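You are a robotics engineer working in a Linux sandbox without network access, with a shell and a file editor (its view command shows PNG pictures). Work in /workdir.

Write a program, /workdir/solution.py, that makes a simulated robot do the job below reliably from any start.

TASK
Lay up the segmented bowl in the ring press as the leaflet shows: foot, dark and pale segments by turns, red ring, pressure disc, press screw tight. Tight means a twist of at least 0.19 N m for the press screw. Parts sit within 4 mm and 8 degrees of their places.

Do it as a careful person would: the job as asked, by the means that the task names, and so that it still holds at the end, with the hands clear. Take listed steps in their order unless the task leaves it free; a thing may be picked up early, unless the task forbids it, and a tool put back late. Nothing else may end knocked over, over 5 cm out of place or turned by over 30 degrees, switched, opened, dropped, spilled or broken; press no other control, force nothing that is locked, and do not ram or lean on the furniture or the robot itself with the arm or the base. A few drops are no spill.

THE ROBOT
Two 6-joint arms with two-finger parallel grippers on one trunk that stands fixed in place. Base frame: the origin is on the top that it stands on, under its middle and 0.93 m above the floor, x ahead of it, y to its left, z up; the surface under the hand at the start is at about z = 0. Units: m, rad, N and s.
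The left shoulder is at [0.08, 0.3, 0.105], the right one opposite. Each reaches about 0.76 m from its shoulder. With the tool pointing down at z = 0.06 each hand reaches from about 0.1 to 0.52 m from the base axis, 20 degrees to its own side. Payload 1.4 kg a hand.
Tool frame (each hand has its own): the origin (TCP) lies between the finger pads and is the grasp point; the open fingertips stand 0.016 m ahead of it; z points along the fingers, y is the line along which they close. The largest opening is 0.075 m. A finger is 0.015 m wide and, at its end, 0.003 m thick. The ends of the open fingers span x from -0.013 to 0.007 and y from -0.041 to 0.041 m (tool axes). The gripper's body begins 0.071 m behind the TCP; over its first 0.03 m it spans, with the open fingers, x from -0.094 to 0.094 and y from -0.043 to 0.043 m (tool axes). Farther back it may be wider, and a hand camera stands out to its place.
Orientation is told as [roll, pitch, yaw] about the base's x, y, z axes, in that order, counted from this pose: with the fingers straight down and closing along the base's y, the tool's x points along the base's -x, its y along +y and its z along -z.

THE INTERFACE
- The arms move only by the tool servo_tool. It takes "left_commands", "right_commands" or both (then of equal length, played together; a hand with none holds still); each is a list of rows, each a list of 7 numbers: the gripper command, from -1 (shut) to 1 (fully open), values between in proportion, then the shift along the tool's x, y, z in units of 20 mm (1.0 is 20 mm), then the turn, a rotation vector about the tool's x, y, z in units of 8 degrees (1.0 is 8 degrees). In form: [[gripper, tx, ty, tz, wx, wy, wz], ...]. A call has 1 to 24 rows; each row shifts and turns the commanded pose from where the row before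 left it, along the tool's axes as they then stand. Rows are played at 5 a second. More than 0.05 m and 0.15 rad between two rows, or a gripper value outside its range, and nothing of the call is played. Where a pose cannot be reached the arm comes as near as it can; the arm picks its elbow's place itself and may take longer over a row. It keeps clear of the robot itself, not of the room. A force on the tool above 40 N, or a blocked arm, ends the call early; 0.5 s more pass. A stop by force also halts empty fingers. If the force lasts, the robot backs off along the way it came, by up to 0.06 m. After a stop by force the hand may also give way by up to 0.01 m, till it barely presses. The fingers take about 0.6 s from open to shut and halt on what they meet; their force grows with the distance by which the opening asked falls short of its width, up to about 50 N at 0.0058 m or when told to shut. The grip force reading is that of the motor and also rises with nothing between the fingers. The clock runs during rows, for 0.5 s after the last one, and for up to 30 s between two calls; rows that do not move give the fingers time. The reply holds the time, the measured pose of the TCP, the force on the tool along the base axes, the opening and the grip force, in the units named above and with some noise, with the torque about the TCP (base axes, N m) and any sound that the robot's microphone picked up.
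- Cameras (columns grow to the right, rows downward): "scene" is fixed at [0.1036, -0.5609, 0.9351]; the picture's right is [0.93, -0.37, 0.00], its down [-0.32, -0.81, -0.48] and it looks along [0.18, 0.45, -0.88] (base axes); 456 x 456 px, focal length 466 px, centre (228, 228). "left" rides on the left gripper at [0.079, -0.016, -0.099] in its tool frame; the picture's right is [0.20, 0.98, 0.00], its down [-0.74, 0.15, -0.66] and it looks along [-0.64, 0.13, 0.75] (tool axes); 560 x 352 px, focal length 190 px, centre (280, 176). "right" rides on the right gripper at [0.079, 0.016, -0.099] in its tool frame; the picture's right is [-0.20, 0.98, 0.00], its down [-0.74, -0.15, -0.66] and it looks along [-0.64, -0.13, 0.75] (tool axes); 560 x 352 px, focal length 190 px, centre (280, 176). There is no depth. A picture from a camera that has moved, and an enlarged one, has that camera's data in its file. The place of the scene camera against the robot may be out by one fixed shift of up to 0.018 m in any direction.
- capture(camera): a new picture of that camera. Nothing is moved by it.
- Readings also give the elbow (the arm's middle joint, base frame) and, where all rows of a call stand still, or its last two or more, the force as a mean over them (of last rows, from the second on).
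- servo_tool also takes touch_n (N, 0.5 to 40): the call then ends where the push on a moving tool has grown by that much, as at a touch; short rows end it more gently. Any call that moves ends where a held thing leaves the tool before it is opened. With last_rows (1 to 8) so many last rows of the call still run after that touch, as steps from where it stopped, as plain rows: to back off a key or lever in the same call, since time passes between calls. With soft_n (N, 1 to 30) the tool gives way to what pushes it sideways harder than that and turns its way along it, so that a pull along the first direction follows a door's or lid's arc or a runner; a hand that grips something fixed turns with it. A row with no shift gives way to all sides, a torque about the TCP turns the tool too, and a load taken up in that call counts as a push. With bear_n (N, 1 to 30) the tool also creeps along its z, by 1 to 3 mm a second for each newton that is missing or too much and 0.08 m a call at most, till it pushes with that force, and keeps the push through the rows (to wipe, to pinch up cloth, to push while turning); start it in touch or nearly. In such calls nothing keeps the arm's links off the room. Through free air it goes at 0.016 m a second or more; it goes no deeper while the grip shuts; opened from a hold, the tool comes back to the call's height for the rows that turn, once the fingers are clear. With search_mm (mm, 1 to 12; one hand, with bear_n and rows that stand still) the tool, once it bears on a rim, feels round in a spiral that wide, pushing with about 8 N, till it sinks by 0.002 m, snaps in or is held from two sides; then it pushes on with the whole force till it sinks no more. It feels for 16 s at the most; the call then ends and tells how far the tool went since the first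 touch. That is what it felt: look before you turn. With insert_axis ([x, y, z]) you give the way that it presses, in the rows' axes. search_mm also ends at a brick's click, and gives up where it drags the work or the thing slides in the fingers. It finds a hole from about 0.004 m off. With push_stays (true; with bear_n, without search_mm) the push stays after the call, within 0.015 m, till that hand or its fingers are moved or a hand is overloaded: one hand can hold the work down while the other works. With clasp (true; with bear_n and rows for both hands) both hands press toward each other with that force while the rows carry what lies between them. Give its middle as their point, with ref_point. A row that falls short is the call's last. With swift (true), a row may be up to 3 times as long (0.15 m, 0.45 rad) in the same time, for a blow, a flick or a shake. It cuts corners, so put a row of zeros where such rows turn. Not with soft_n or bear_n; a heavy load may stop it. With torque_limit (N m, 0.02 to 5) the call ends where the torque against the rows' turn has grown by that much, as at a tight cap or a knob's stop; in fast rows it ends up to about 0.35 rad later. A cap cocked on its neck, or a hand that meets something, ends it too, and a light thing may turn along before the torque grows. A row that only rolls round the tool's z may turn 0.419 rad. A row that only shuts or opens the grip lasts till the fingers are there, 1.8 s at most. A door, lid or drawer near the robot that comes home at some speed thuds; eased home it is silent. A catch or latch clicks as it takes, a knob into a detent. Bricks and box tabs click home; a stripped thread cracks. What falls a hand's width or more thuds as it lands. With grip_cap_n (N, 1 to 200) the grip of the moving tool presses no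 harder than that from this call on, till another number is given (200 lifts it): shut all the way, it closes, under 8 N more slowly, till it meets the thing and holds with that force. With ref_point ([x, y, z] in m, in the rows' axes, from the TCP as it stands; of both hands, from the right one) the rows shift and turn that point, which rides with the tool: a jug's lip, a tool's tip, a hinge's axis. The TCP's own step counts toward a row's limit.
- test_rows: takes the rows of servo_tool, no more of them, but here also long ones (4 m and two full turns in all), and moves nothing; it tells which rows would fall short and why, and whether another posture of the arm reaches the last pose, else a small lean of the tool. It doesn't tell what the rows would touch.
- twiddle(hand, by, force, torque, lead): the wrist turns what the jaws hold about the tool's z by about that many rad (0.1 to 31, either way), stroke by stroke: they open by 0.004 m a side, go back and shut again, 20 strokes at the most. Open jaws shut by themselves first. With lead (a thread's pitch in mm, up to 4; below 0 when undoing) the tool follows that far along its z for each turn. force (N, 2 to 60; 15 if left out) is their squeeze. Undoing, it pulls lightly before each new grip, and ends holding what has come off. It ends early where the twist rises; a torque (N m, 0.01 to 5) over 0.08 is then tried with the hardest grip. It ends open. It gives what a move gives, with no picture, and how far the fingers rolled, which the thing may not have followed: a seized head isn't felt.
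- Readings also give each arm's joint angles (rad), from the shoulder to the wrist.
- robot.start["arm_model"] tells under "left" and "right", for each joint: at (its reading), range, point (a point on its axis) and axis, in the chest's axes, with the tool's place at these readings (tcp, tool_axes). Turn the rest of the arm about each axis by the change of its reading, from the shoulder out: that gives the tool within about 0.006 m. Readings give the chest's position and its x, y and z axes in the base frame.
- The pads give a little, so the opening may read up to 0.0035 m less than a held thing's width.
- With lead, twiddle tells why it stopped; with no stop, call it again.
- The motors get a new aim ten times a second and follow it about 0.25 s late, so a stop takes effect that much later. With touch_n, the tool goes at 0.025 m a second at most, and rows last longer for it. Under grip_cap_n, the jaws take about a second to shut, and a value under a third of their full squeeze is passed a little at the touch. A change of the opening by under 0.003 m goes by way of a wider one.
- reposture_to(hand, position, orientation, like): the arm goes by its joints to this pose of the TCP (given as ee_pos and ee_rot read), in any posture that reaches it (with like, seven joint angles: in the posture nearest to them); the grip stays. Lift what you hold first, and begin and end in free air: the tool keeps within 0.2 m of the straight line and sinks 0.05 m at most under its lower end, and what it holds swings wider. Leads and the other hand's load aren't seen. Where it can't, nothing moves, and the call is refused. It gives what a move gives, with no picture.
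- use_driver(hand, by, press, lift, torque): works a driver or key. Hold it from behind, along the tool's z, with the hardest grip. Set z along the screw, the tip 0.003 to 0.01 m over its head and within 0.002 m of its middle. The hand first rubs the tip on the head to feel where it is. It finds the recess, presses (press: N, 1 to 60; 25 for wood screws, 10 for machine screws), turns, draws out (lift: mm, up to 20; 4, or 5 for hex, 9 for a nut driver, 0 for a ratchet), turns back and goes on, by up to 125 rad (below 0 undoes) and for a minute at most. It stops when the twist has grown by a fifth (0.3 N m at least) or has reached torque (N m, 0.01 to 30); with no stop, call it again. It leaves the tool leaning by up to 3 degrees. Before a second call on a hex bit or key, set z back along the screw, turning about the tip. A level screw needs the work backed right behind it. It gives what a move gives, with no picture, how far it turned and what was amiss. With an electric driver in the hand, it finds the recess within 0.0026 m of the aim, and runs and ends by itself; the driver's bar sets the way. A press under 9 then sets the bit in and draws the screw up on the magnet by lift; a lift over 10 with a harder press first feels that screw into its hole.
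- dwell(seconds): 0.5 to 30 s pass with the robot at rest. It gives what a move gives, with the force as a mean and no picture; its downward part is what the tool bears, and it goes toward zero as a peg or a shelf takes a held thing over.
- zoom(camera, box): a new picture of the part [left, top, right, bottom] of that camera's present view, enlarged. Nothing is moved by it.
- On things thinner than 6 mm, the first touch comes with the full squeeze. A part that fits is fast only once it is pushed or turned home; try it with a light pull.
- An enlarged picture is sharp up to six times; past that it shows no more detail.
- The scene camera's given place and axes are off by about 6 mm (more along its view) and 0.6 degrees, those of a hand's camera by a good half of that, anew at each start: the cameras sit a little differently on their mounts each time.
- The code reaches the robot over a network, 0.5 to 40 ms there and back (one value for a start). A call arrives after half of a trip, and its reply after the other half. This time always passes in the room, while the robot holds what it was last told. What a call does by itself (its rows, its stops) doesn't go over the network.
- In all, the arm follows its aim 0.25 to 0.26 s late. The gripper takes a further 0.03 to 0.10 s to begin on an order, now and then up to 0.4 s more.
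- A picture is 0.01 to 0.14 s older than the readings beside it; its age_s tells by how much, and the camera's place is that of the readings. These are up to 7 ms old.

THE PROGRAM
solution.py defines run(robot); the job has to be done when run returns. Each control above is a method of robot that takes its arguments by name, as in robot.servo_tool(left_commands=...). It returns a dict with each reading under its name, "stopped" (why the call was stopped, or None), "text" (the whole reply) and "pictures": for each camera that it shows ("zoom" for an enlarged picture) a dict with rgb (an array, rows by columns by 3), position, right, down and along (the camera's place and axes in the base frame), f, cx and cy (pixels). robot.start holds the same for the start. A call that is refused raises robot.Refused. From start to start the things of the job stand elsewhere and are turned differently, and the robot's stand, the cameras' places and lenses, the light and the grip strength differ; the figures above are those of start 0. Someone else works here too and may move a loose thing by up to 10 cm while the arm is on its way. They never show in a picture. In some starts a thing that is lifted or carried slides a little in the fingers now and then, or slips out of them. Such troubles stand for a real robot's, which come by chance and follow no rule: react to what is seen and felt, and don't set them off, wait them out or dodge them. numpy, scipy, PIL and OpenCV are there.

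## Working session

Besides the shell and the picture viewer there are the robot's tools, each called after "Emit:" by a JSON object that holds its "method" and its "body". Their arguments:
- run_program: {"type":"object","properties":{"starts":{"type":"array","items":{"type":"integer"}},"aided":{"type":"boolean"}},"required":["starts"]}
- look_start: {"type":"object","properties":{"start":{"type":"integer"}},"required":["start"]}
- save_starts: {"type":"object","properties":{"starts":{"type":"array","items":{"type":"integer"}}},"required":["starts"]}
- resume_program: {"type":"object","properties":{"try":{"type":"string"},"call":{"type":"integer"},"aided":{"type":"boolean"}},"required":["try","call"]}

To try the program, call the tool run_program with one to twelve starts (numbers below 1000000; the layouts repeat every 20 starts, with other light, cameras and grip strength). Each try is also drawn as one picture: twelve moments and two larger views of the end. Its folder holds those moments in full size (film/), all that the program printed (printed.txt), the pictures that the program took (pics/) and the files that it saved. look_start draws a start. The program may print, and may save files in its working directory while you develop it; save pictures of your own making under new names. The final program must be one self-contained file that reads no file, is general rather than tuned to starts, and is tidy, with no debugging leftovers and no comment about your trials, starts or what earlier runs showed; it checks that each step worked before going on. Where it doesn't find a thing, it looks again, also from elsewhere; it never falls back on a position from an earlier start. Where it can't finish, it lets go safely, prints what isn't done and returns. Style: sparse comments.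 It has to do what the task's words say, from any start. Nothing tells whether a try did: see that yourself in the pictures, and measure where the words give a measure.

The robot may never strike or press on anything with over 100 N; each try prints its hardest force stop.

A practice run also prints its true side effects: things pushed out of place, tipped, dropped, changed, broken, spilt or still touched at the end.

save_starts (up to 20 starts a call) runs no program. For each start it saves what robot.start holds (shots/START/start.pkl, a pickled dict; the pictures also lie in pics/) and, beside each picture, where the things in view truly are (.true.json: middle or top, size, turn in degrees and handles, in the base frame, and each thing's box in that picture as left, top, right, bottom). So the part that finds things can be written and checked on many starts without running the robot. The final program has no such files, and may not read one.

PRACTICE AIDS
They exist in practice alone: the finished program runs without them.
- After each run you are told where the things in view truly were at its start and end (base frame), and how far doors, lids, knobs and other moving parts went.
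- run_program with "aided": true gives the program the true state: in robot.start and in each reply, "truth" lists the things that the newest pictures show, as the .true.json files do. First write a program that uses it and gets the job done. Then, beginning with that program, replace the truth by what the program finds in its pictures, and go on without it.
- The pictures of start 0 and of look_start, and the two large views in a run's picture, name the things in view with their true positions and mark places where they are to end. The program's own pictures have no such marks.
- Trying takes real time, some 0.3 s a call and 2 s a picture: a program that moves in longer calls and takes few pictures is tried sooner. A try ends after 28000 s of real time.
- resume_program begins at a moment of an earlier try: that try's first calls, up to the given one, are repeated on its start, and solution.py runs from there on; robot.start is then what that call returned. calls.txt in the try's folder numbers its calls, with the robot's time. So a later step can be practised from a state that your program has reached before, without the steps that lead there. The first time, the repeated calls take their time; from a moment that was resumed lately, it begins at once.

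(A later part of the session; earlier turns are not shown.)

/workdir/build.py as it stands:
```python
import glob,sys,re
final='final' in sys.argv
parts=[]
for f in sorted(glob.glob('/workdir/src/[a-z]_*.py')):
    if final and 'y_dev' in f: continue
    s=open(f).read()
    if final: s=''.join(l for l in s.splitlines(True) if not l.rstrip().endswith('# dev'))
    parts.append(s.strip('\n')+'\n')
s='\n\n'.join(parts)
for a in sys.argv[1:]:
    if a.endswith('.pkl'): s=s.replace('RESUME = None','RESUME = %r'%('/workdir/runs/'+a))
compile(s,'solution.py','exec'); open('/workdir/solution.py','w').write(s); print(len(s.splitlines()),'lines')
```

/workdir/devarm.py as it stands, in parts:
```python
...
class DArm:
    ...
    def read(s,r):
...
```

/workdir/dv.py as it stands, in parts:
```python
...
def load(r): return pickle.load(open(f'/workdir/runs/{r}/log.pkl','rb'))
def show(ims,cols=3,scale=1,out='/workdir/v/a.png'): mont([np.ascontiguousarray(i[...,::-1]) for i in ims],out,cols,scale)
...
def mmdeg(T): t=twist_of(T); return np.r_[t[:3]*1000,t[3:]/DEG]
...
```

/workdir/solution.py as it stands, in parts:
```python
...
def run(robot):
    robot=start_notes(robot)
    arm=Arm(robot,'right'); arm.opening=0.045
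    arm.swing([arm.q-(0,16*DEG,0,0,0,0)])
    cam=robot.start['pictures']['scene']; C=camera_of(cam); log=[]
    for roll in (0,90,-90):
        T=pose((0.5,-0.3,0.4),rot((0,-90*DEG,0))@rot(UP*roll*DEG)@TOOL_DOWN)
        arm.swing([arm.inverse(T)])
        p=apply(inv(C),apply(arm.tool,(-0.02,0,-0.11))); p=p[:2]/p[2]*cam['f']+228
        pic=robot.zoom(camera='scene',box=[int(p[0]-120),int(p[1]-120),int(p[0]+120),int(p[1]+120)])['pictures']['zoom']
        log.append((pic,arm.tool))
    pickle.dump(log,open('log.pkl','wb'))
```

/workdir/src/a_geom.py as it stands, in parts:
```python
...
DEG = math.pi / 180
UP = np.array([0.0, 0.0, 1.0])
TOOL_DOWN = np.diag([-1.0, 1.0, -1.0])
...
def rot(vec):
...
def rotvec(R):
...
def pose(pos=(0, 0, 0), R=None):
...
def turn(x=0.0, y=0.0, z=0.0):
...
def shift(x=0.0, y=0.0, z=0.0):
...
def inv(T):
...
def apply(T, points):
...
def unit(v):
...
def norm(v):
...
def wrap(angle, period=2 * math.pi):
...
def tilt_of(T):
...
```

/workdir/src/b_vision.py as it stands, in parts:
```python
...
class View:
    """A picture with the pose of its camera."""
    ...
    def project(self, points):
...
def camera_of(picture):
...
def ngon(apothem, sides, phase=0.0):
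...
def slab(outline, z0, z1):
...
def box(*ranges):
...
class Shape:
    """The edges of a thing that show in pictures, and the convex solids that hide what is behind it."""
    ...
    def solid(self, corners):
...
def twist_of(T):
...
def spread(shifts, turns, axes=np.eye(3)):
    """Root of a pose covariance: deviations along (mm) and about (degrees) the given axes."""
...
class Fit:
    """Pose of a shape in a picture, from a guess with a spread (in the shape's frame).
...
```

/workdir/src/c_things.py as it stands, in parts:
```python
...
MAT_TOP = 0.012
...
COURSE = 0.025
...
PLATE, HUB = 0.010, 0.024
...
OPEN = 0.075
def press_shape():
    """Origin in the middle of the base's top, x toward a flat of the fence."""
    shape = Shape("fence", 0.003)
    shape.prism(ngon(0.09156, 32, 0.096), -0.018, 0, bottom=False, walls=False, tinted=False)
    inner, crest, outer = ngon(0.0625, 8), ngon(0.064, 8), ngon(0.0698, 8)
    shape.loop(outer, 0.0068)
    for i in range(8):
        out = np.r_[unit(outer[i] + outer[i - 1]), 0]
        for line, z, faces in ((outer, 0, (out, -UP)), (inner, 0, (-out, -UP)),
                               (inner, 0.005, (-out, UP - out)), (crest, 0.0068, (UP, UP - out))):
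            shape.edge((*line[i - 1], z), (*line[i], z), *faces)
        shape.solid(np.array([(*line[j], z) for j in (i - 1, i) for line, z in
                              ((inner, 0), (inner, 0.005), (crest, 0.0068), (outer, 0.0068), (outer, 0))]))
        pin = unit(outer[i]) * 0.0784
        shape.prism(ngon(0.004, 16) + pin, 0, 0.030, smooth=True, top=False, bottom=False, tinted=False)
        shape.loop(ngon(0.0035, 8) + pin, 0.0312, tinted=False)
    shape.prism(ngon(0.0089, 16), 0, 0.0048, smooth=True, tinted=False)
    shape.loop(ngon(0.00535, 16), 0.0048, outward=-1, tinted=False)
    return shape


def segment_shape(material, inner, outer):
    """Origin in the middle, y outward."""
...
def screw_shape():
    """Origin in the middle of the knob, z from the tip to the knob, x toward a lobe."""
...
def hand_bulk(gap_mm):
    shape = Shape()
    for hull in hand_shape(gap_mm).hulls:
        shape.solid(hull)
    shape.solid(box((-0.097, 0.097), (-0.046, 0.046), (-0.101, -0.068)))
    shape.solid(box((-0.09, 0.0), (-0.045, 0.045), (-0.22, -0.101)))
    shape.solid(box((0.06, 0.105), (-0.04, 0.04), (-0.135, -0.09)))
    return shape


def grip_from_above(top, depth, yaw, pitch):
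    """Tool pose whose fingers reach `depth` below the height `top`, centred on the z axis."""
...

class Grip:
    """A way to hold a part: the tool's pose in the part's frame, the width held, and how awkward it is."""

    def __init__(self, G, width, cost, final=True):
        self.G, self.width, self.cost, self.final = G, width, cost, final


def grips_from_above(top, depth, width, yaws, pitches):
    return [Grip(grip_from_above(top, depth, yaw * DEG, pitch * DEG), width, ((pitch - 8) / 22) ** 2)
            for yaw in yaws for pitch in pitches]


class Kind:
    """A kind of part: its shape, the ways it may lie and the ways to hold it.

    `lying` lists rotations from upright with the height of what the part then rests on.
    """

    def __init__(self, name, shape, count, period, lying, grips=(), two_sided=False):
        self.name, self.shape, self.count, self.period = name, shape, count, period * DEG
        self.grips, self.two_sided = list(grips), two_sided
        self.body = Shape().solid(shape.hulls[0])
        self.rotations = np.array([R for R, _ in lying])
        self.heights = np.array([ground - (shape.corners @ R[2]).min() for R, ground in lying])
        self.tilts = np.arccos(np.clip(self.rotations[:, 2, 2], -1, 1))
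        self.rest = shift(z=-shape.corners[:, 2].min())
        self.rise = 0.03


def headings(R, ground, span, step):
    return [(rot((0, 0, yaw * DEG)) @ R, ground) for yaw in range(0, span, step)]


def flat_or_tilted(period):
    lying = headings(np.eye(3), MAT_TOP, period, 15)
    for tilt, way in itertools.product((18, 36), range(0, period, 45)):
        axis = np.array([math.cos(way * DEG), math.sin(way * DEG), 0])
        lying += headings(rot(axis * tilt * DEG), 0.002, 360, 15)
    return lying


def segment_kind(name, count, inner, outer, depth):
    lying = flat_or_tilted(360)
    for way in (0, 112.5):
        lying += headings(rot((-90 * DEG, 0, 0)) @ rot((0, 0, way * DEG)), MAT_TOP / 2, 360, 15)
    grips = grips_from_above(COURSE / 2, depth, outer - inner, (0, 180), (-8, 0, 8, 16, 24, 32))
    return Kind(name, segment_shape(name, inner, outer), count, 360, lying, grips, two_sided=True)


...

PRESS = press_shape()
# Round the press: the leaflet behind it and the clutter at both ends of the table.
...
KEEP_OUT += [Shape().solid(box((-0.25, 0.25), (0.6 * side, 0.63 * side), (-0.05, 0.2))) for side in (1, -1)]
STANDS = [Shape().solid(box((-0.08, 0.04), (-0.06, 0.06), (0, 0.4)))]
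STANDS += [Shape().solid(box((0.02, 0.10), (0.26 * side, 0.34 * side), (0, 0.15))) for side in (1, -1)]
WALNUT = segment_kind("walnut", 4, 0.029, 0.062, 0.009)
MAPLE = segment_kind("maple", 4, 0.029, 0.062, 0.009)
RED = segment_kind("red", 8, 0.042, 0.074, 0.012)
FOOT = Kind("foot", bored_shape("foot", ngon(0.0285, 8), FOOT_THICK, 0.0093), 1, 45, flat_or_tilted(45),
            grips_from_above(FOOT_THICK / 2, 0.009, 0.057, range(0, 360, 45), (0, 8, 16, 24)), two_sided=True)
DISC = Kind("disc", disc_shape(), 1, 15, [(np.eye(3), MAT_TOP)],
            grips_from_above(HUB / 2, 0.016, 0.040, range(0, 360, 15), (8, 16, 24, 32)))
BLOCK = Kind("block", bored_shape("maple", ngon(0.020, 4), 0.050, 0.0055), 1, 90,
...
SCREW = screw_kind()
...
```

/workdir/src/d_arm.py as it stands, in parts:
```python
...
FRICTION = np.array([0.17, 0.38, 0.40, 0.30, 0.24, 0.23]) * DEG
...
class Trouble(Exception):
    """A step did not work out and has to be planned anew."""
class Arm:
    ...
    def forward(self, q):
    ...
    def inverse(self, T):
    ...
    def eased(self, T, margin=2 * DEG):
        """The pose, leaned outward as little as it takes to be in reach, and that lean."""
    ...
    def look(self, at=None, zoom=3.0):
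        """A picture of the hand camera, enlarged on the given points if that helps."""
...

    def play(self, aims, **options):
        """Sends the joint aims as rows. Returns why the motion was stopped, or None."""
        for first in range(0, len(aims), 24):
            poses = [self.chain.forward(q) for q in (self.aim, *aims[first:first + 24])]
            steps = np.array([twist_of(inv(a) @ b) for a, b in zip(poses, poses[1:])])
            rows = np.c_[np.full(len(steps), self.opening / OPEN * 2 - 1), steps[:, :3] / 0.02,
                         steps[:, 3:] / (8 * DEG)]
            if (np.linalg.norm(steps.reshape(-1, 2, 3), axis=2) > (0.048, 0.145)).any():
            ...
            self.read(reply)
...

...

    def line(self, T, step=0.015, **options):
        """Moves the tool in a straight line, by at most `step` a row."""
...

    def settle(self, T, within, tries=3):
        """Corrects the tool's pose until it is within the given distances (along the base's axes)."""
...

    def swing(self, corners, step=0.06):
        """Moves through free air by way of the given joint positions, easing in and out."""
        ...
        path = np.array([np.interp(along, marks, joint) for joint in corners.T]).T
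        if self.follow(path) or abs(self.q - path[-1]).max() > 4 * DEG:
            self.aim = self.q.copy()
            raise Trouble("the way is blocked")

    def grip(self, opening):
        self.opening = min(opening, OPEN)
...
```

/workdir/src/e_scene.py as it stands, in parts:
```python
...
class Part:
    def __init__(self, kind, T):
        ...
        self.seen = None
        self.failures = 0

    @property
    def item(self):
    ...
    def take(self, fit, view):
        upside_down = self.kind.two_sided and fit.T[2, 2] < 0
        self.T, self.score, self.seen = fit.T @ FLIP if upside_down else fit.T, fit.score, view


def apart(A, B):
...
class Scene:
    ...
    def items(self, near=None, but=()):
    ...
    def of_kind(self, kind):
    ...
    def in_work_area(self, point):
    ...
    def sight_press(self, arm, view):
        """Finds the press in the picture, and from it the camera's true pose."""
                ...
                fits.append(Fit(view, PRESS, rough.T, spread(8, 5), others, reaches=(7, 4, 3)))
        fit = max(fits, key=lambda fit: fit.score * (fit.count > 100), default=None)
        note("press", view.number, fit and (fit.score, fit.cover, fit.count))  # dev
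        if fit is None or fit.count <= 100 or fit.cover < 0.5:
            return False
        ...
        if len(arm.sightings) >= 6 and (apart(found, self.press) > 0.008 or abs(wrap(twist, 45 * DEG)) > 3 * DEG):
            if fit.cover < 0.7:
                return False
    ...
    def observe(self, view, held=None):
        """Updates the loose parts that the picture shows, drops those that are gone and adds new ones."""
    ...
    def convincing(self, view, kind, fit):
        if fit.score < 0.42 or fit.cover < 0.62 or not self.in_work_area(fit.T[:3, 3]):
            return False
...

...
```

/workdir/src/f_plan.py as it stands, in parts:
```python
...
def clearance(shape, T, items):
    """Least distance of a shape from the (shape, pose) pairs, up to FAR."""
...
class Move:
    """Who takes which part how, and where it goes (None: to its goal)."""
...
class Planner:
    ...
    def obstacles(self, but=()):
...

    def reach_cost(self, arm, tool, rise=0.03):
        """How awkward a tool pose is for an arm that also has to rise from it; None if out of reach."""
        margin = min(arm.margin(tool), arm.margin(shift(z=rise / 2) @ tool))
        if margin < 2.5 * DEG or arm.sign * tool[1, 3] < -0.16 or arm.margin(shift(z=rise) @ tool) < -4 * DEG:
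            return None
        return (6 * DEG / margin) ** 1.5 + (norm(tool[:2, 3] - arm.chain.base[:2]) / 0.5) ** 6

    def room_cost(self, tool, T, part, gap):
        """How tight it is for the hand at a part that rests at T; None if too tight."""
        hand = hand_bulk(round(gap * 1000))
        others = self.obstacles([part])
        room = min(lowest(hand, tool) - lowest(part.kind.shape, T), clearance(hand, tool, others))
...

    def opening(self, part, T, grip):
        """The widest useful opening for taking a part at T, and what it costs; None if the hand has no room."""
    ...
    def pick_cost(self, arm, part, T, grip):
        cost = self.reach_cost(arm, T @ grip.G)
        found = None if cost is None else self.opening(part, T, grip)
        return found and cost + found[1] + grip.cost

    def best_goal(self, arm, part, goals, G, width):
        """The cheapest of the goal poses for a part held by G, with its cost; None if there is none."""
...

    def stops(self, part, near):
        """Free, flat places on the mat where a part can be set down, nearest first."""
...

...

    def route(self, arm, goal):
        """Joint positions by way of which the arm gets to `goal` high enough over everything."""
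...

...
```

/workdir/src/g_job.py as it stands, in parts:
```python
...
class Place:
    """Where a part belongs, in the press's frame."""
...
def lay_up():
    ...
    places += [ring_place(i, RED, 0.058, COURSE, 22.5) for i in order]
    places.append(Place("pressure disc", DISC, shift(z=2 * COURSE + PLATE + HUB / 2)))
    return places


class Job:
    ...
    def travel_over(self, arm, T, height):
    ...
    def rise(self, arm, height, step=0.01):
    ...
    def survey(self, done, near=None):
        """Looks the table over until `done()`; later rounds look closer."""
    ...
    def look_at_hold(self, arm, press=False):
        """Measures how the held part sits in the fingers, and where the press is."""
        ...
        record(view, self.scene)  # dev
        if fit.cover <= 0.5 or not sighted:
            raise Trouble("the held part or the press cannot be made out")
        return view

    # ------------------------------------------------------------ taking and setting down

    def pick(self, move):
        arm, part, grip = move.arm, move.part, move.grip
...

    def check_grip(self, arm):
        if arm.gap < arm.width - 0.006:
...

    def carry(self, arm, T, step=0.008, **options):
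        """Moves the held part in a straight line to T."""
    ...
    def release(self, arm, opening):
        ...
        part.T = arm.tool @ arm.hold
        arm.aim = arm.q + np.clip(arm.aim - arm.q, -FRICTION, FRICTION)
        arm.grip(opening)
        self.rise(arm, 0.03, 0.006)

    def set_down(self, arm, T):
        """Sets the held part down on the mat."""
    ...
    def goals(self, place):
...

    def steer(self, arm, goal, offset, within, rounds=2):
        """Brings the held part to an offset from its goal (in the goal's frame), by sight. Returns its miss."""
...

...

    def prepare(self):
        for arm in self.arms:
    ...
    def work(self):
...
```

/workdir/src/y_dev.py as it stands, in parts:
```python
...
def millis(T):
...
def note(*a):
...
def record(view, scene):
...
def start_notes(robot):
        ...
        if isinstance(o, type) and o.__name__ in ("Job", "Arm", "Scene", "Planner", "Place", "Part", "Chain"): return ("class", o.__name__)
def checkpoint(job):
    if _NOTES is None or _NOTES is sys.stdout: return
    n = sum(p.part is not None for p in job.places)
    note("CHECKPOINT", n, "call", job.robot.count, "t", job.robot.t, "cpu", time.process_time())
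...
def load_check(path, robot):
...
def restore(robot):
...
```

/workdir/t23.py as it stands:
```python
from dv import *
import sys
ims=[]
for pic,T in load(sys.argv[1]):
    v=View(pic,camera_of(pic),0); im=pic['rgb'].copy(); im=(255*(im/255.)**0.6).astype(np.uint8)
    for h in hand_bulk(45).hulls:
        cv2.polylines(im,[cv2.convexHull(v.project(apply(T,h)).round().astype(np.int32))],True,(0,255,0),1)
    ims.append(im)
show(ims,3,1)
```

```bash
cd /workdir; sed -i 's/T=pose((0.5,-0.3,0.4)/T=pose((0.42,-0.27,0.36)/; s/p=p\[:2\]\/p\[2\]\*cam\[.f.\]+228/p=np.clip(p[:2]\/p[2]*cam["f"]+228,121,335)/' solution.py; tail -8 solution.py
```

```text
    cam=robot.start['pictures']['scene']; C=camera_of(cam); log=[]
    for roll in (0,90,-90):
        T=pose((0.42,-0.27,0.36),rot((0,-90*DEG,0))@rot(UP*roll*DEG)@TOOL_DOWN)
        arm.swing([arm.inverse(T)])
        p=apply(inv(C),apply(arm.tool,(-0.02,0,-0.11))); p=np.clip(p[:2]/p[2]*cam["f"]+228,121,335)
        pic=robot.zoom(camera='scene',box=[int(p[0]-120),int(p[1]-120),int(p[0]+120),int(p[1]+120)])['pictures']['zoom']
        log.append((pic,arm.tool))
    pickle.dump(log,open('log.pkl','wb'))
```

Emit:
{"method": "run_program", "body": {"starts": [0]}}

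```text
start 0: the program ran to its end; ended at 9 s after 7 calls; force stops 0; side effects: none; picture: runs/014_start0/film.png
truly, at the start (base frame, m): eight-sided bowl foot middle [0.443, 0.14, 0.018], turned 93.0 degrees; walnut bowl segment middle [0.188, 0.055, 0.013], turned 101.0 degrees; maple bowl segment middle [0.265, 0.23, 0.025], turned -90.0 degrees; walnut bowl segment middle [0.227, 0.344, 0.025], turned -139.0 degrees; maple bowl segment middle [0.29, 0.141, 0.025], turned -2.0 degrees; walnut bowl segment middle [0.335, 0.23, 0.025], turned -90.0 degrees; maple bowl segment middle [0.335, 0.315, 0.025], turned -90.0 degrees; walnut bowl segment middle [0.405, 0.236, 0.025], turned -90.0 degrees; maple bowl segment middle [0.43, 0.311, 0.025], turned 93.0 degrees; red bowl segment middle [0.178, -0.149, 0.013], turned 22.0 degrees; red bowl segment middle [0.269, -0.239, 0.025], turned 123.0 degrees; red bowl segment middle [0.182, -0.294, 0.013], turned 44.0 degrees; red bowl segment middle [0.241, -0.431, 0.013], turned 62.0 degrees; red bowl segment middle [0.358, -0.152, 0.025], turned 0.0 degrees; red bowl segment middle [0.358, -0.217, 0.025], turned 0.0 degrees; red bowl segment middle [0.358, -0.282, 0.025], turned 0.0 degrees
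truly, at the end (base frame, m): eight-sided bowl foot middle [0.443, 0.14, 0.018], turned 93.0 degrees; walnut bowl segment middle [0.188, 0.055, 0.013], turned 101.0 degrees; maple bowl segment middle [0.265, 0.23, 0.025], turned -90.0 degrees; walnut bowl segment middle [0.227, 0.344, 0.025], turned -139.0 degrees; maple bowl segment middle [0.29, 0.141, 0.025], turned -2.0 degrees; walnut bowl segment middle [0.335, 0.23, 0.025], turned -90.0 degrees; maple bowl segment middle [0.335, 0.315, 0.025], turned -90.0 degrees; walnut bowl segment middle [0.405, 0.236, 0.025], turned -90.0 degrees; maple bowl segment middle [0.43, 0.311, 0.025], turned 93.0 degrees; red bowl segment middle [0.178, -0.149, 0.013], turned 22.0 degrees; red bowl segment middle [0.269, -0.239, 0.025], turned 123.0 degrees; red bowl segment middle [0.182, -0.294, 0.013], turned 44.0 degrees; red bowl segment middle [0.241, -0.431, 0.013], turned 62.0 degrees; red bowl segment middle [0.358, -0.217, 0.025], turned 0.0 degrees; red bowl segment middle [0.358, -0.282, 0.025], turned 0.0 degrees; red bowl segment middle [0.349, -0.421, 0.013], turned -147.0 degrees
```

```bash
cd /workdir; python t23.py 014_start0 && echo ok
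```

```text
ok
```

View /workdir/v/a.png

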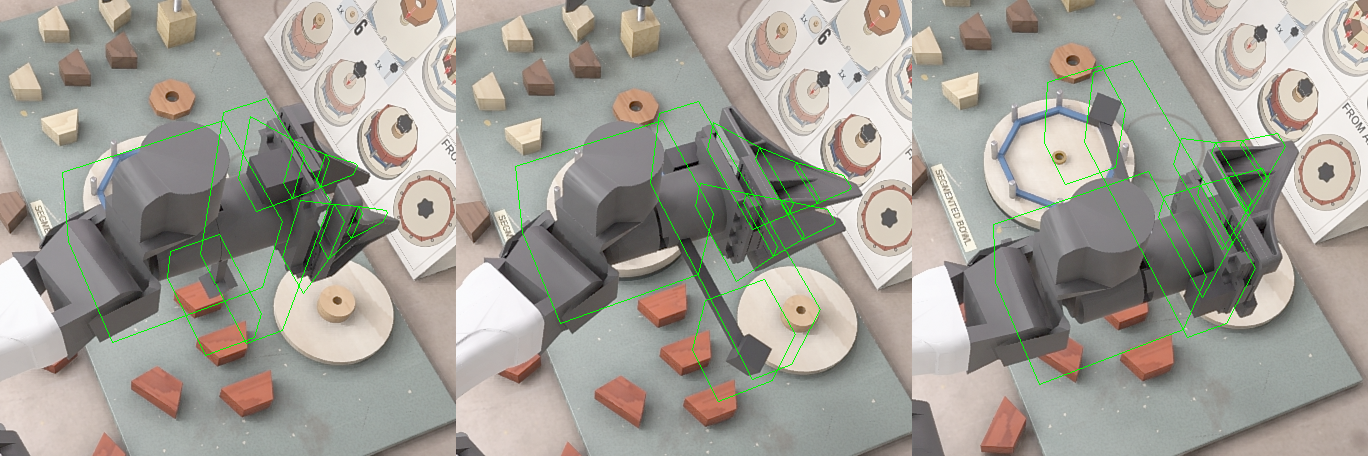

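```bash
cd /workdir; python - <<'E'
import re
p='/workdir/src/c_things.py'; s=open(p).read()
a=s.index('    shape.solid(box((-0.097, 0.097)'); b=s.index('    return shape',a)
s=s[:a]+'''    shape.solid(np.vstack([box((-0.045, 0.009), (-gap_mm / 2000 - 0.012, gap_mm / 2000 + 0.012), (-0.032,)),
                           box((-0.096, 0.011), (-0.046, 0.046), (-0.064, -0.101))]))
    shape.solid(box((-0.09, 0.0), (-0.048, 0.048), (-0.22, -0.101)))
    shape.solid(np.vstack([box((0.064, 0.1), (-0.034, 0.034), (-0.122, -0.082)), box((0,), (-0.02, 0.02), (-0.14, -0.11))]))
'''+s[b:]
open(p,'w').write(s)
E
cat > t23.py <<'E'
from dv import *
import sys
ims=[]
for (pic,T),d in zip(load(sys.argv[1])[1:],((26,-2),(26,-3))):
    v=View(pic,camera_of(pic),0); im=pic['rgb'].copy(); im=(255*(im/255.)**0.6).astype(np.uint8); im=cv2.resize(im,None,fx=2,fy=2,interpolation=cv2.INTER_CUBIC)
    for i,h in enumerate(hand_bulk(45).hulls):
        cv2.polylines(im,[cv2.convexHull(((v.project(apply(T,h))+d)*2).round().astype(np.int32))],True,(0,255,0) if i<6 else (255,255,0),1)
    ims.append(im[100:800,250:])
show(ims,2,1)
E
python t23.py 014_start0 && echo ok
```

```text
ok
```

View /workdir/v/a.png

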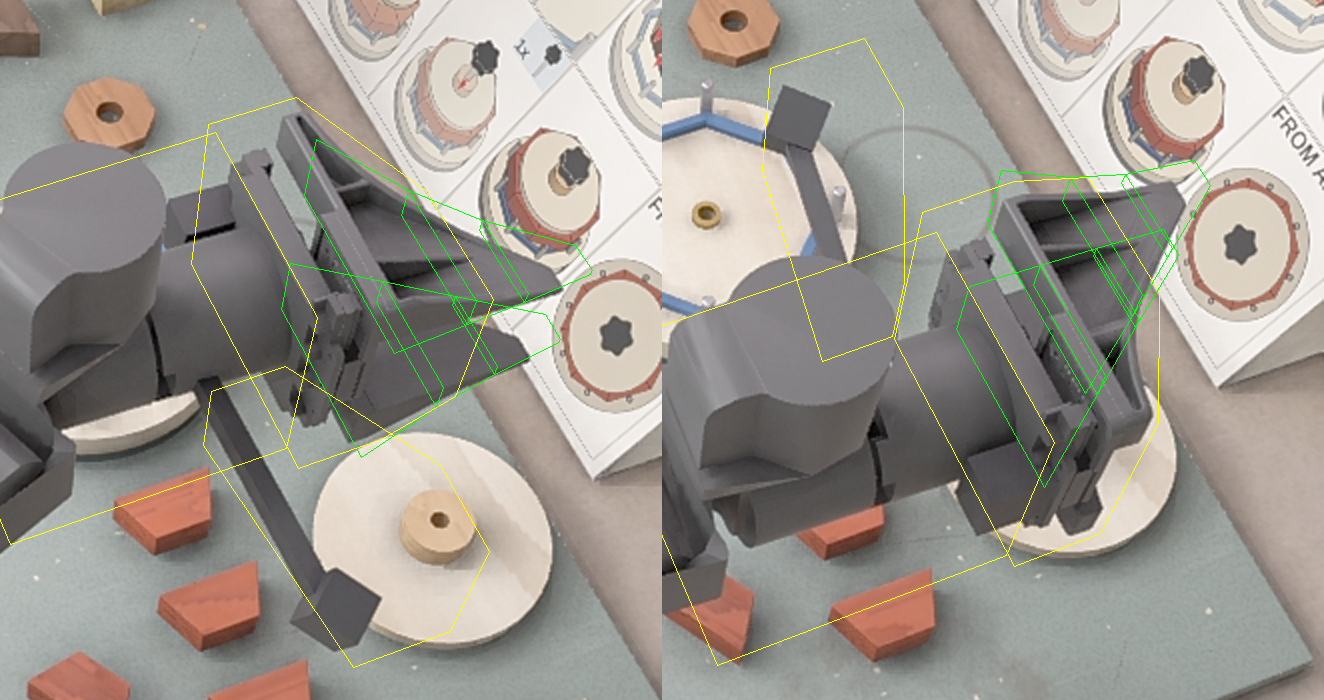

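```bash
cd /workdir; cp -r src src_v1; python - <<'E'
def sub(p,a,b):
    p='/workdir/src/'+p; s=open(p).read(); assert s.count(a)==1,(p,a,s.count(a)); open(p,'w').write(s.replace(a,b))
def between(p,a,b,new):
    p='/workdir/src/'+p; s=open(p).read(); i=s.index(a); j=s.index(b,i) if b else len(s); open(p,'w').write(s[:i]+new+s[j:])

# ---- things
between('c_things.py','class Grip:','def headings','''class Grip:
    """A way to hold a part: the tool's pose in the part's frame, the width held, and how awkward it is.

    A grip with `rests` cannot finish the job; it serves to set the part down turned like one of them.
    """

    def __init__(self, G, width, cost, rests=()):
        self.G, self.width, self.cost, self.rests = G, width, cost, rests


def grips_from_above(top, depth, width, yaws, pitches):
    return [Grip(grip_from_above(top, depth, yaw * DEG, pitch * DEG), width, ((pitch - 8) / 22) ** 2)
            for yaw in yaws for pitch in pitches]


def grips_on_edge(shape):
    """Grips across a segment that stands on a side, to lean it until it falls flat."""
    grips = []
    for way in (0, 180, 112.5, -112.5):
        stand = turn(z=-way * DEG) @ turn(x=90 * DEG)
        top = (shape.corners @ stand[:3, 2]).max()
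        rests = [(turn(x=lean * DEG) @ inv(stand))[:3, :3] for lean in (52, -52)]
        for grip in grips_from_above(top, 0.012 if way % 180 == 0 else 0.022, COURSE, (0, 180), (-16, 0, 16, 32)):
            grips.append(Grip(stand @ grip.G, COURSE, grip.cost, rests))
    return grips


class Kind:
    """A kind of part: its shape, the ways it may lie and the ways to hold it.

    `lying` lists rotations from upright with the height of what the part then rests on.
    """

    def __init__(self, name, shape, count, period, lying, grips=(), two_sided=False):
        self.name, self.shape, self.count, self.period = name, shape, count, period * DEG
        self.grips, self.two_sided = list(grips), two_sided
        self.body = Shape().solid(shape.hulls[0])
        self.rotations = np.array([R for R, _ in lying])
        self.heights = np.array([ground - (shape.corners @ R[2]).min() for R, ground in lying])
        self.tilts = np.arccos(np.clip(self.rotations[:, 2, 2], -1, 1))
        self.rests = [np.eye(3)]
        self.lift = self.rise = 0.03


''')
between('c_things.py','    grips = grips_from_above(COURSE / 2, depth','PRESS = press_shape()','''    shape = segment_shape(name, inner, outer)
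    grips = grips_from_above(COURSE / 2, depth, outer - inner, (0, 180), range(-32, 41, 8)) + grips_on_edge(shape)
    return Kind(name, shape, count, 360, lying, grips, two_sided=True)


def screw_kind():
    shape = screw_shape()
    lying = headings(np.eye(3), MAT_TOP + 0.002, 60, 15)
    rests = [rot((0, 79 * DEG, 0)) @ rot((0, 0, roll * DEG)) for roll in range(0, 360, 30)]
    for R in rests[:2]:
        lying += headings(R, MAT_TOP, 360, 15)
    grips = []
    for yaw, pitch in itertools.product(range(0, 360, 15), (32, 40, 48, 56, 70, 85)):
        G = turn(z=yaw * DEG) @ turn(y=-pitch * DEG) @ pose(R=TOOL_DOWN) @ shift(0.005, 0, 0.002)
        askew = abs(wrap(yaw, 60))
        grips.append(Grip(G, 0.044 + 0.005 * askew / 30, ((pitch - 38) / 16) ** 2 + askew / 30, rests[1::2] * (pitch > 60)))
    kind = Kind("screw", shape, 1, 15, lying, grips)
    kind.rests, kind.lift, kind.rise = rests[1::2], 0.065, 0.1
    return kind


''')
sub('c_things.py','''STANDS = [Shape().solid(box((-0.08, 0.04), (-0.06, 0.06), (0, 0.4)))]
STANDS += [Shape().solid(box((0.02, 0.10), (0.26 * side, 0.34 * side), (0, 0.15))) for side in (1, -1)]
''','''STANDS = [Shape().solid(box((-0.08, 0.04), (-0.06, 0.06), (0, 0.4)))]
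STANDS += [Shape().solid(slab(ngon(0.03, 8) + (0.08, 0.3 * side), 0, 0.13)) for side in (1, -1)]
''')
sub('c_things.py','range(0, 360, 45), (0, 8, 16, 24))','range(0, 360, 45), range(-24, 33, 8))')
sub('c_things.py','range(0, 360, 15), (8, 16, 24, 32))','range(0, 360, 15), range(-8, 41, 8))')

# ---- arm
between('d_arm.py','    def play(self','    def line(self','''    def rows(self, aims):
        poses = [self.chain.forward(q) for q in (self.aim, *aims)]
        steps = np.array([twist_of(inv(a) @ b) for a, b in zip(poses, poses[1:])])
        return np.c_[np.full(len(steps), self.opening / OPEN * 2 - 1), steps[:, :3] / 0.02, steps[:, 3:] / (8 * DEG)]

    def clears_body(self, T):
        """Whether the robot's own body leaves room for the tool at a pose, with a little to spare."""
        inward = np.r_[self.chain.base[:2] - T[:2, 3], 0]
        if norm(inward) > 0.19 and norm(T[:2, 3]) > 0.22:
            return True
        q = self.inverse(pose(0.003 * unit(inward)) @ T)
        rows = self.rows(np.linspace(self.aim, q, 9)[1:])
        return "fall short" not in self.robot.test_rows(**{self.side + "_commands": rows.tolist()})["text"]

    def play(self, aims, **options):
        """Sends the joint aims as rows. Returns why the motion was stopped, or None."""
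        for first in range(0, len(aims), 24):
            rows = self.rows(aims[first:first + 24])
            if (np.linalg.norm(rows[:, 1:].reshape(-1, 2, 3), axis=2) > (2.4, 1.04)).any():
                options["swift"] = True
            self.reply = self.robot.servo_tool(**{self.side + "_commands": rows.tolist()}, **options)
            self.read(self.reply)
            if self.reply["stopped"]:
                note("stopped", self.side, self.reply["stopped"])  # dev
                self.aim = self.q.copy()
                return self.reply["stopped"]
            self.aim = aims[first:first + 24][-1]
        return None

    def follow(self, path, learn=0.25 * DEG, **options):
        """Moves through joint positions, aiming past each by what friction holds the joints back.

        What the joints still miss at the end is taken, by up to `learn`, as sag and allowed for from then on.
        """
        path = np.array(path)
        steps = np.diff(path, axis=0, prepend=[self.q])
        ahead, aims = np.zeros(6), []
        for q, step in zip(path, steps):
            ahead = np.clip(ahead + step / (0.15 * DEG), -1, 1)
            aims.append(q + FRICTION * ahead)
        stopped = self.play(aims, **options)
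        if not stopped:
            self.aim = self.aim - np.clip(0.4 * (path[-1] - self.q), -learn, learn)
        return stopped

''')
between('d_arm.py','    def settle(self','    def swing','''    def settle(self, T, within, tries=4):
        """Corrects the tool's pose until it is within the given distances (along its own axes)."""
        for _ in range(tries):
            miss = twist_of(inv(T) @ self.tool)
            if (abs(miss[:3]) < within).all() and norm(miss[3:]) < 1.0 * DEG:
                return
            self.line(T, 0.004)

''')
sub('d_arm.py','''        if self.follow(path) or abs(self.q - path[-1]).max() > 4 * DEG:
            self.aim = self.q.copy()
''','''        if self.follow(path, 1.5 * DEG) or abs(self.q - path[-1]).max() > 4 * DEG:
            self.relax()
''')
sub('d_arm.py','''    def grip(self, opening):''','''    def relax(self):
        """Takes back what the aim lies beyond the place where the arm is."""
        self.play(np.linspace(self.aim, self.q, 2 + int(abs(self.aim - self.q).max() / (3 * DEG)))[1:])

    def grip(self, opening):''')

# ---- scene
sub('e_scene.py','fit.T[2, 2] < 0\n','fit.T[2, 2] < -0.3\n')
sub('e_scene.py','''        self.failures = 0
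''','''        self.failures = 0
        self.bad_grips = set()
''')
sub('e_scene.py','''        fit = max(fits, key=lambda fit: fit.score * (fit.count > 100), default=None)''','''        least = 100 if len(arm.sightings) < 6 else 50
        fit = max(fits, key=lambda fit: fit.score * (fit.count > least), default=None)''')
sub('e_scene.py','fit.count <= 100 or','fit.count <= least or')
sub('e_scene.py','if fit.cover < 0.7:','if fit.cover < 0.7 or fit.count < 150:')
sub('e_scene.py','''        if fit.score < 0.42 or fit.cover < 0.62 or not self.in_work_area(fit.T[:3, 3]):''','''        if fit.score < (0.5 if kind is SCREW else 0.42) or fit.cover < 0.62 or not self.in_work_area(fit.T[:3, 3]):''')

# ---- planner
between('f_plan.py','    def reach_cost','    def room_cost','''    def reach_cost(self, arm, tool, rise=0.03):
        """How awkward a tool pose is for an arm that also has to rise from it; None if out of reach."""
        if tool[2, 2] > -0.42 or arm.sign * tool[1, 3] < -0.16:
            return None
        margin = min(arm.margin(tool), arm.margin(shift(z=max(rise / 2, rise - 0.015)) @ tool))
        if margin < 2.5 * DEG or arm.margin(shift(z=rise) @ tool) < -4 * DEG:
            return None
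        reach = norm(tool[:2, 3] - arm.chain.base[:2])
        return (6 * DEG / margin) ** 1.5 + (reach / 0.5) ** 6 + (0.1 / reach) ** 4

''')
sub('f_plan.py','''        cost = self.reach_cost(arm, T @ grip.G)
        found''','''        cost = self.reach_cost(arm, T @ grip.G, part.kind.lift if tilt_of(T) < 0.8 else 0.03)
        found''')
between('f_plan.py','    def stops(self','    def route','''    def spots(self, part, near):
        """Free, flat places on the mat where a part can be set down, nearest first."""
        radius = np.linalg.norm(part.kind.shape.corners - part.kind.shape.corners.mean(axis=0), axis=1).max()
        radius = min(radius, 0.068)
        cells = int(radius / 0.01) + 1
        flat = cv2.blur(self.scene.mat.astype(np.float32), (2 * cells + 1,) * 2, borderType=cv2.BORDER_CONSTANT)
        closed = cv2.morphologyEx(self.scene.mat.astype(np.uint8), cv2.MORPH_CLOSE, np.ones((7, 7)))
        level = cv2.erode(closed, np.ones((2 * cells + 1,) * 2), borderValue=0) * (flat > 0.4)
        spots = self.scene.cells[::2, ::2][level[::2, ::2] > 0]
        spots = spots[np.argsort(np.linalg.norm(spots[:, :2] - near[:2], axis=1))]
        others, pillar = self.obstacles([part]), Shape().solid(slab(ngon(radius, 8), 0, 0.04))
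        return list(itertools.islice((spot for spot in spots if clearance(pillar, pose(spot), others) > 0.006), 60))

    @staticmethod
    def stops(kind, spots, rests):
        """The poses of a part that rests on one of the spots, turned like one of `rests` but for its heading."""
        poses = []
        for rest, yaw in itertools.product(rests, range(0, 360, 30)):
            R = rot(UP * yaw * DEG) @ rest
            corners = kind.shape.corners @ R.T
            foot = np.r_[(corners.min(axis=0) + corners.max(axis=0))[:2] / 2, corners[:, 2].min()]
            poses.append(pose(-foot, R))
        return [pose(spot) @ T for spot in spots for T in poses]

    def plan(self, parts, goals):
        """The next move that brings one of the parts to one of the goals, or nearer to it."""
        kind = parts[0].kind
        finishes = {}
        for arm, grip in itertools.product(self.arms, kind.grips):
            found = None if grip.rests else self.best_goal(arm, parts[0], goals, grip.G, grip.width)
            if found:
                finishes[arm, grip] = found[1] + grip.cost
        starts = []
        for part, arm, grip in itertools.product(parts, self.arms, kind.grips):
            cost = self.pick_cost(arm, part, part.T, grip)
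            if cost and arm.clears_body(part.T @ grip.G):
                starts.append(Move(cost + 2 * part.failures + 8 * ((arm, grip) in part.bad_grips), arm, part, grip))
        starts.sort(key=lambda move: move.cost)
        direct = [Move(move.cost + finishes[move.arm, move.grip], move.arm, move.part, move.grip)
                  for move in starts if (move.arm, move.grip) in finishes]
        best = min(direct, key=lambda move: move.cost, default=None)
        if (best is None or best.cost > 6) and starts:
            spots = self.spots(starts[0].part, np.array([0.27, 0.6 * goals[0][1, 3]]))
            indirect = self.by_way_of_stop(starts, finishes, spots)
            if indirect and (best is None or indirect.cost + 2.5 < best.cost):
                best = indirect
            for move in starts[:30] if best is None else ():
                far = [spot for spot in spots if norm(spot - move.part.T[:3, 3]) > 0.04]
                T = self.any_stop(move.arm, move.part, move.grip, move.grip.G, far)
                if T is not None:
                    return Move(move.cost + 20, move.arm, move.part, move.grip, T)
        return best

    def by_way_of_stop(self, starts, finishes, spots):
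        """A move to a place on the mat from which another grip reaches the goal."""
        part = starts[0].part
        kind = part.kind
        starts = [move for move in starts if kind is SCREW or not move.grip.rests][:40]
        finishes = sorted(finishes.items(), key=lambda item: item[1])[:90]
        onward = []
        for T in self.stops(kind, spots[::2] if kind is not SCREW else spots[::8], kind.rests) if starts else ():
            costs = [(self.reach_cost(arm, T @ grip.G), cost, i) for i, ((arm, grip), cost) in enumerate(finishes)]
            costs = [(reach + cost, i) for reach, cost, i in costs if reach is not None]
            onward += [(cost, T, finishes[i][0]) for cost, i in sorted(costs)[:2]]
        onward.sort(key=lambda option: option[0])
        options = []
        for cost, T, finish in onward[:250]:
            for move in starts:
                reach = self.reach_cost(move.arm, T @ move.grip.G)
                if reach is not None:
                    options.append((cost + move.cost + reach, T, move, finish))
        options.sort(key=lambda option: option[0])
        best = None
        for cost, T, move, (arm, grip) in options[:150]:
            if best and cost + 0.6 > best.cost:
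                break
            leave = self.room_cost(T @ move.grip.G, T, move.part, move.grip.width + 0.01)
            take = leave and self.opening(move.part, T, grip)
            if take and (best is None or cost + leave + take[1] < best.cost):
                best = Move(cost + leave + take[1], move.arm, move.part, move.grip, T)
        return best

    def any_stop(self, arm, part, grip, G, spots):
        """A pose on one of the spots in which the arm can leave a part that it holds by G."""
        stops = self.stops(part.kind, spots, grip.rests or part.kind.rests)
        costs = [(self.reach_cost(arm, T @ G), i) for i, T in enumerate(stops)]
        for _, i in sorted((cost + 2 * i / len(stops), i) for cost, i in costs if cost is not None)[:150]:
            tool = stops[i] @ G
            if self.room_cost(tool, stops[i], part, grip.width + 0.01) is not None and arm.clears_body(tool):
                return stops[i]
        return None

''')
E
grep -n "free=False\|arm.width\|\.rest\b" src/*.py | head -40
```

```text
src/g_job.py:161:        view.hand = [(hand_shape(round(arm.width * 1000)), arm.tool)]
src/g_job.py:218:        arm.held, arm.hold, arm.width, part.goal = part, inv(grip.G), grip.width, None
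src/g_job.py:229:        if arm.gap < arm.width - 0.006:
src/g_job.py:256:        self.carry(arm, shift(z=-0.002) @ T, 0.003, free=False)
src/g_job.py:258:        self.release(arm, arm.width + 0.01)
src/g_job.py:283:        found = self.planner.best_goal(arm, part, self.goals(place), inv(arm.hold), arm.width)
src/g_job.py:303:        self.carry(arm, goal @ shift(0, final, -0.0015), 0.003, free=False)
src/g_job.py:313:        self.release(arm, arm.width + 0.007)
src/g_job.py:335:            if arm.held and arm.gap < arm.width - 0.006:
src/g_job.py:341:                T = self.planner.any_stop(arm, arm.held, inv(arm.hold), arm.width, stops)
```

```bash
cd /workdir; python - <<'E'
exec(open('/dev/stdin').read()) if False else None
open('/workdir/ed.py','w').write('''
def sub(p,a,b):
    p='/workdir/src/'+p; s=open(p).read(); assert s.count(a)==1,(p,a,s.count(a)); open(p,'w').write(s.replace(a,b))
def between(p,a,b,new):
    p='/workdir/src/'+p; s=open(p).read(); i=s.index(a); j=s.index(b,i) if b else len(s); open(p,'w').write(s[:i]+new+s[j:])
''')
from ed import *
sub('g_job.py','''    places.append(Place("pressure disc", DISC, shift(z=2 * COURSE + PLATE + HUB / 2)))
''','''    places.append(Place("pressure disc", DISC, shift(z=2 * COURSE + PLATE + HUB / 2)))
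    places.append(Place("press screw", SCREW, shift(z=2 * COURSE + PLATE + HUB + 0.019)))
''')
sub('g_job.py','''        if fit.cover <= 0.5 or not sighted:
            raise Trouble("the held part or the press cannot be made out")
        return view
''','''        if fit.cover <= 0.5:
            raise Trouble("the held part cannot be made out")
        return sighted
''')
between('g_job.py','    def pick(self','    def check_grip','''    def approach(self, move):
        """Brings the open hand over the part, following the part if it has been moved."""
        arm, part, grip = move.arm, move.part, move.grip
        for _ in range(4):
            if not self.planner.pick_cost(arm, part, part.T, grip) or not arm.clears_body(part.T @ grip.G):
                raise Trouble("the part lies otherwise than thought")
            arm.opening, before = self.planner.opening(part, part.T, grip)[0], part.T
            self.travel_over(arm, part.T @ grip.G, 0.045)
            view = arm.look()
            self.scene.observe(view)
            if part not in self.scene.parts or part.seen is not view:
                raise Trouble("the part is not where it was")
            if apart(before, part.T) < 0.012 and norm(rotvec(inv(before) @ part.T)) < 12 * DEG:
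                return

    def pick(self, move):
        arm, part, grip = move.arm, move.part, move.grip
        part.failures += 1
        part.bad_grips.add((arm, grip))
        self.approach(move)
        up = part.T[:3, 2] if tilt_of(part.T) < 50 * DEG else UP
        for height in (0.02, 0):
            found = self.planner.opening(part, part.T, grip)
            if not found:
                raise Trouble("no room for the fingers")
            arm.opening = found[0]
            if not height:
                arm.settle(pose(up * 0.02) @ part.T @ grip.G, (0.003, 0.0015, 0.005), 3)
            target = arm.eased(pose(up * height) @ part.T @ grip.G, 0.5 * DEG)[0]
            if arm.line(target, 0.01 if height else 0.006) or apart(arm.tool, target) > 0.007:
                note("blocked", millis(inv(target) @ arm.tool), arm.reply[arm.side + "_ft_force"])  # dev
                raise Trouble("the hand met something")
            view = arm.look(apply(part.T, part.kind.shape.corners * 1.3))
            fit = Fit(view, part.kind.shape, part.T, spread(2, 2), self.scene.items(part.T, [part]), reaches=(14, 5, 3))
            note("near", view.number, fit.score, fit.cover, millis(inv(part.T) @ fit.T))  # dev
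            if fit.cover < 0.55:
                raise Trouble("the part is not where it was")
            part.T = fit.T
            record(view, self.scene)  # dev
        arm.settle(part.T @ grip.G, (0.002, 0.0012, 0.0015), 3)
        note("grasp off", millis(inv(part.T @ grip.G) @ arm.tool))  # dev
        arm.grip(0)
        if not grip.width - 0.008 < arm.gap < grip.width + (0.007 if part.kind is SCREW else 0.003):
            note("gap", arm.gap)  # dev
            arm.grip(found[0])
            raise Trouble("the grip is not as wide as the part")
        arm.held, arm.hold, arm.width, arm.way, part.goal = part, inv(grip.G), arm.gap + 0.001, grip, None
        part.bad_grips.clear()
        self.rise(arm, part.kind.lift if tilt_of(part.T) < 0.8 else 0.03, 0.008)
        self.check_grip(arm)
        self.look_at_hold(arm)
        note("in hand", millis(grip.G @ arm.hold))  # dev

''')
sub('g_job.py','arm.gap < arm.width - 0.006:\n            raise','arm.gap < arm.width - 0.009:\n            raise')
sub('g_job.py','''        arm.aim = arm.q + np.clip(arm.aim - arm.q, -FRICTION, FRICTION)
        arm.grip(opening)
        self.rise(arm, 0.03, 0.006)
''','''        arm.play([arm.q + np.clip(arm.aim - arm.q, -FRICTION, FRICTION)])
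        arm.grip(opening)
        if abs(arm.tool[2, 1]) > 0.5:
            arm.line(arm.eased(arm.tool @ shift(z=-0.03), 0.5 * DEG)[0], 0.005)
        self.rise(arm, 0.03, 0.006)
''')
sub('g_job.py','shift(z=-0.002) @ T, 0.003, free=False)','shift(z=-0.002) @ T, 0.003, learn=0)')
between('g_job.py','    def steer(self','    def prepare','''    def steer(self, arm, target, within, rounds=2):
        """Brings the held part to a pose, by sight, to within the given distances along its own axes."""
        for _ in range(rounds):
            self.look_at_hold(arm, True)
            note("steer", millis(inv(target) @ arm.held.T))  # dev
            for tries in range(5):
                miss = twist_of(inv(target) @ arm.held.T)
                if (abs(miss[:3]) < within).all() and norm(miss[3:]) < 1.5 * DEG:
                    break
                self.carry(arm, target, 0.004)
            note("   tries", tries, millis(inv(target) @ arm.held.T))  # dev
            if tries == 0:
                return

    def feel(self, arm, force, width):
        """Presses the held part down, feeling round for the place where it sinks in."""
        arm.play([arm.aim] * 3, bear_n=force, search_mm=width, insert_axis=(-arm.tool[2, :3]).tolist())
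        note(arm.reply["text"].split("t:")[0])  # dev
        arm.aim = arm.q.copy()

    def over_place(self, arm, place, offset):
        """Takes the held part over its place. Returns the pose in which it is to be laid."""
        found = self.planner.best_goal(arm, arm.held, self.goals(place), inv(arm.hold), arm.width)
        if not found:
            raise Trouble("the part cannot be laid as it is held")
        self.travel_over(arm, found[0] @ pose(offset) @ inv(arm.hold), 0.015)
        self.check_grip(arm)
        if not self.look_at_hold(arm, True):
            self.rise(arm, 0.03)
            if not self.look_at_hold(arm, True):
                raise Trouble("the press cannot be made out")
        return found[0]

    def lay(self, arm, place):
        part, kind = arm.held, place.kind
        out = {WALNUT: 0.0055, MAPLE: 0.0055, RED: 0.008}.get(kind, 0.0)
        goal = self.over_place(arm, place, (0, out, 0.030))
        if out:
            self.carry(arm, goal @ shift(0, out, 0.030))
            self.steer(arm, goal @ shift(0, out, 0.030), (0.001, 0.0015, 0.003), 1)
            self.carry(arm, goal @ shift(0, out, 0.0095), 0.005)
            self.steer(arm, goal @ shift(0, out, 0.0095), (0.001, 0.002, 0.0015), 1)
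        for attempt in range(4):
            self.carry(arm, goal @ shift(z=0.0095 if out else 0.007), 0.003, learn=0)
            self.steer(arm, goal @ shift(z=0.0095 if out else 0.007), (0.0007, 0.0007, 0.002), 1 if out else 2)
            self.carry(arm, goal @ shift(z=-0.002), 0.003, learn=0)
            self.look_at_hold(arm, True)
            note("seat", millis(inv(goal) @ part.T), arm.reply[arm.side + "_ft_force"])  # dev
            if (inv(goal) @ part.T)[2, 3] > 0.0025 and (kind is FOOT or attempt):
                self.feel(arm, 5, 3)
                self.look_at_hold(arm, True)
                note("seat", millis(inv(goal) @ part.T), arm.reply[arm.side + "_ft_force"])  # dev
            miss = twist_of(inv(goal) @ part.T)
            if miss[2] < 0.0025 and norm(miss[:2]) < (0.0015 if kind is DISC else 0.003):
                break
        else:
            raise Trouble("the part does not go into its place")
        self.release(arm, arm.width + 0.007)
        part.goal, place.part = place, part
        self.inspect(arm)

    def insert(self, arm, place):
        goal = self.over_place(arm, place, (0, 0, 0.1))
        self.steer(arm, goal @ shift(z=0.1), (0.001, 0.001, 0.003))
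        arm.look()  # dev
        checkpoint(self, 30)  # dev
        raise SystemExit  # dev

    def inspect(self, arm):
        """Measures the parts that have been laid."""
        view = arm.look(apply(self.scene.press, PRESS.corners))
        self.scene.sight_press(arm, view)
        for place in self.places:
            part = place.part
            if part is None:
                continue
            fit = Fit(view, part.kind.shape, part.T, spread((1.5, 1.5, 1), (1, 1, 2)), self.scene.items(but=[part]), reaches=(7, 4, 3))
            if fit.count > 30 and fit.cover > 0.6:
                part.take(fit, view)
                goal = min(self.goals(place), key=lambda T: norm(rotvec(inv(T) @ part.T)))
                note("   laid", view.number, place.name, fit.score, fit.count, millis(inv(goal) @ part.T))  # dev
        record(view, self.scene)  # dev

    def recover(self):
        """Gets the hands free and empty after something went wrong."""
        for arm in self.arms:
            if arm.held and arm.gap < arm.width - 0.009:
                self.scene.parts.remove(arm.held)
                arm.held = None
            if arm.held or arm.tool[2, 3] < 0.06:
                self.rise(arm, 0.04)
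            if arm.held:
                spots = self.planner.spots(arm.held, arm.tool[:3, 3])
                T = self.planner.any_stop(arm, arm.held, arm.way, inv(arm.hold), spots)
                self.set_down(arm, T)

    def fill(self, place):
        for _ in range(12):
            try:
                self.recover()
                loose = [part for part in self.scene.of_kind(place.kind) if part.goal is None]
                if not loose:
                    self.survey(lambda: any(part.goal is None for part in self.scene.of_kind(place.kind)))
                    continue
                move = self.planner.plan(loose, self.goals(place))
                if move is None:
                    note("no move")  # dev
                    return False
                note("MOVE", self.robot.t, self.robot.count, place.name, move.arm.side, millis(move.part.T), place.kind.grips.index(move.grip), move.cost, move.stop is not None and millis(move.stop))  # dev
                self.pick(move)
                if move.stop is None:
                    (self.insert if place.kind is SCREW else self.lay)(move.arm, place)
                    return True
                self.set_down(move.arm, move.stop)
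            except Trouble as trouble:
                note("TROUBLE", trouble)  # dev
        return False

''')
sub('y_dev.py','def checkpoint(job):','def checkpoint(job, n=None):')
sub('y_dev.py','    n = sum(p.part is not None for p in job.places)','    n = n or sum(p.part is not None for p in job.places)')
sub('z_main.py','''    job.work()
''','''    job.work()
''') if False else None
E
sed -i 's/raise SystemExit  # dev/raise Stop  # dev/' src/g_job.py; cat >> src/y_dev.py <<'E'
class Stop(Exception): pass
E
cat > src/z_main.py <<'E'
def run(robot):
    robot = start_notes(robot)  # dev
    job = restore(robot)  # dev
    if not job:
        job = Job(robot)
        job.prepare()
    try:
        job.work()
    except Stop: pass
E
python build.py; cat > t21.py <<'E'
from rv import *
class R:
    def test_rows(s,**k): return {'text':''}
job=load_check('runs/008_start0/check16.pkl',R())
for p in job.scene.parts: p.bad_grips=set(); print(p.kind.name,mmdeg(p.T)) if p.goal is None else 0
for pl in job.places[16:]:
    t=time.time(); loose=[p for p in job.scene.of_kind(pl.kind) if p.goal is None]
    m=job.planner.plan(loose,job.goals(pl)); print(pl.name,m and (m.cost,m.arm.side,pl.kind.grips.index(m.grip),m.stop),time.time()-t)
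E
python t21.py
```

```text
1837 lines
block [489.5 249.9  32.8   0.2   1.1   0. ]
red [ 177.4 -296.2    8.9   -1.8   -0.6   44.6]
screw [488.6 240.3 114.    4.    0.3  15.7]
disc [ 484.4 -222.6   33.8   -1.6   -3.8    0.5]
red segment at 157.5 degrees (np.float64(4.947086609379446), 'right', 1, array([[-0.5, -0.9,  0. ,  0.2],
       [ 0.9, -0.5,  0. , -0.1],
       [ 0. ,  0. ,  1. ,  0. ],
       [ 0. ,  0. ,  0. ,  1. ]])) 0.8214225769042969
pressure disc (np.float64(1.3773966811027427), 'right', 3, None) 1.5054364204406738
press screw (1.0625647959905775, 'left', 1, None) 0.8694994449615479
```

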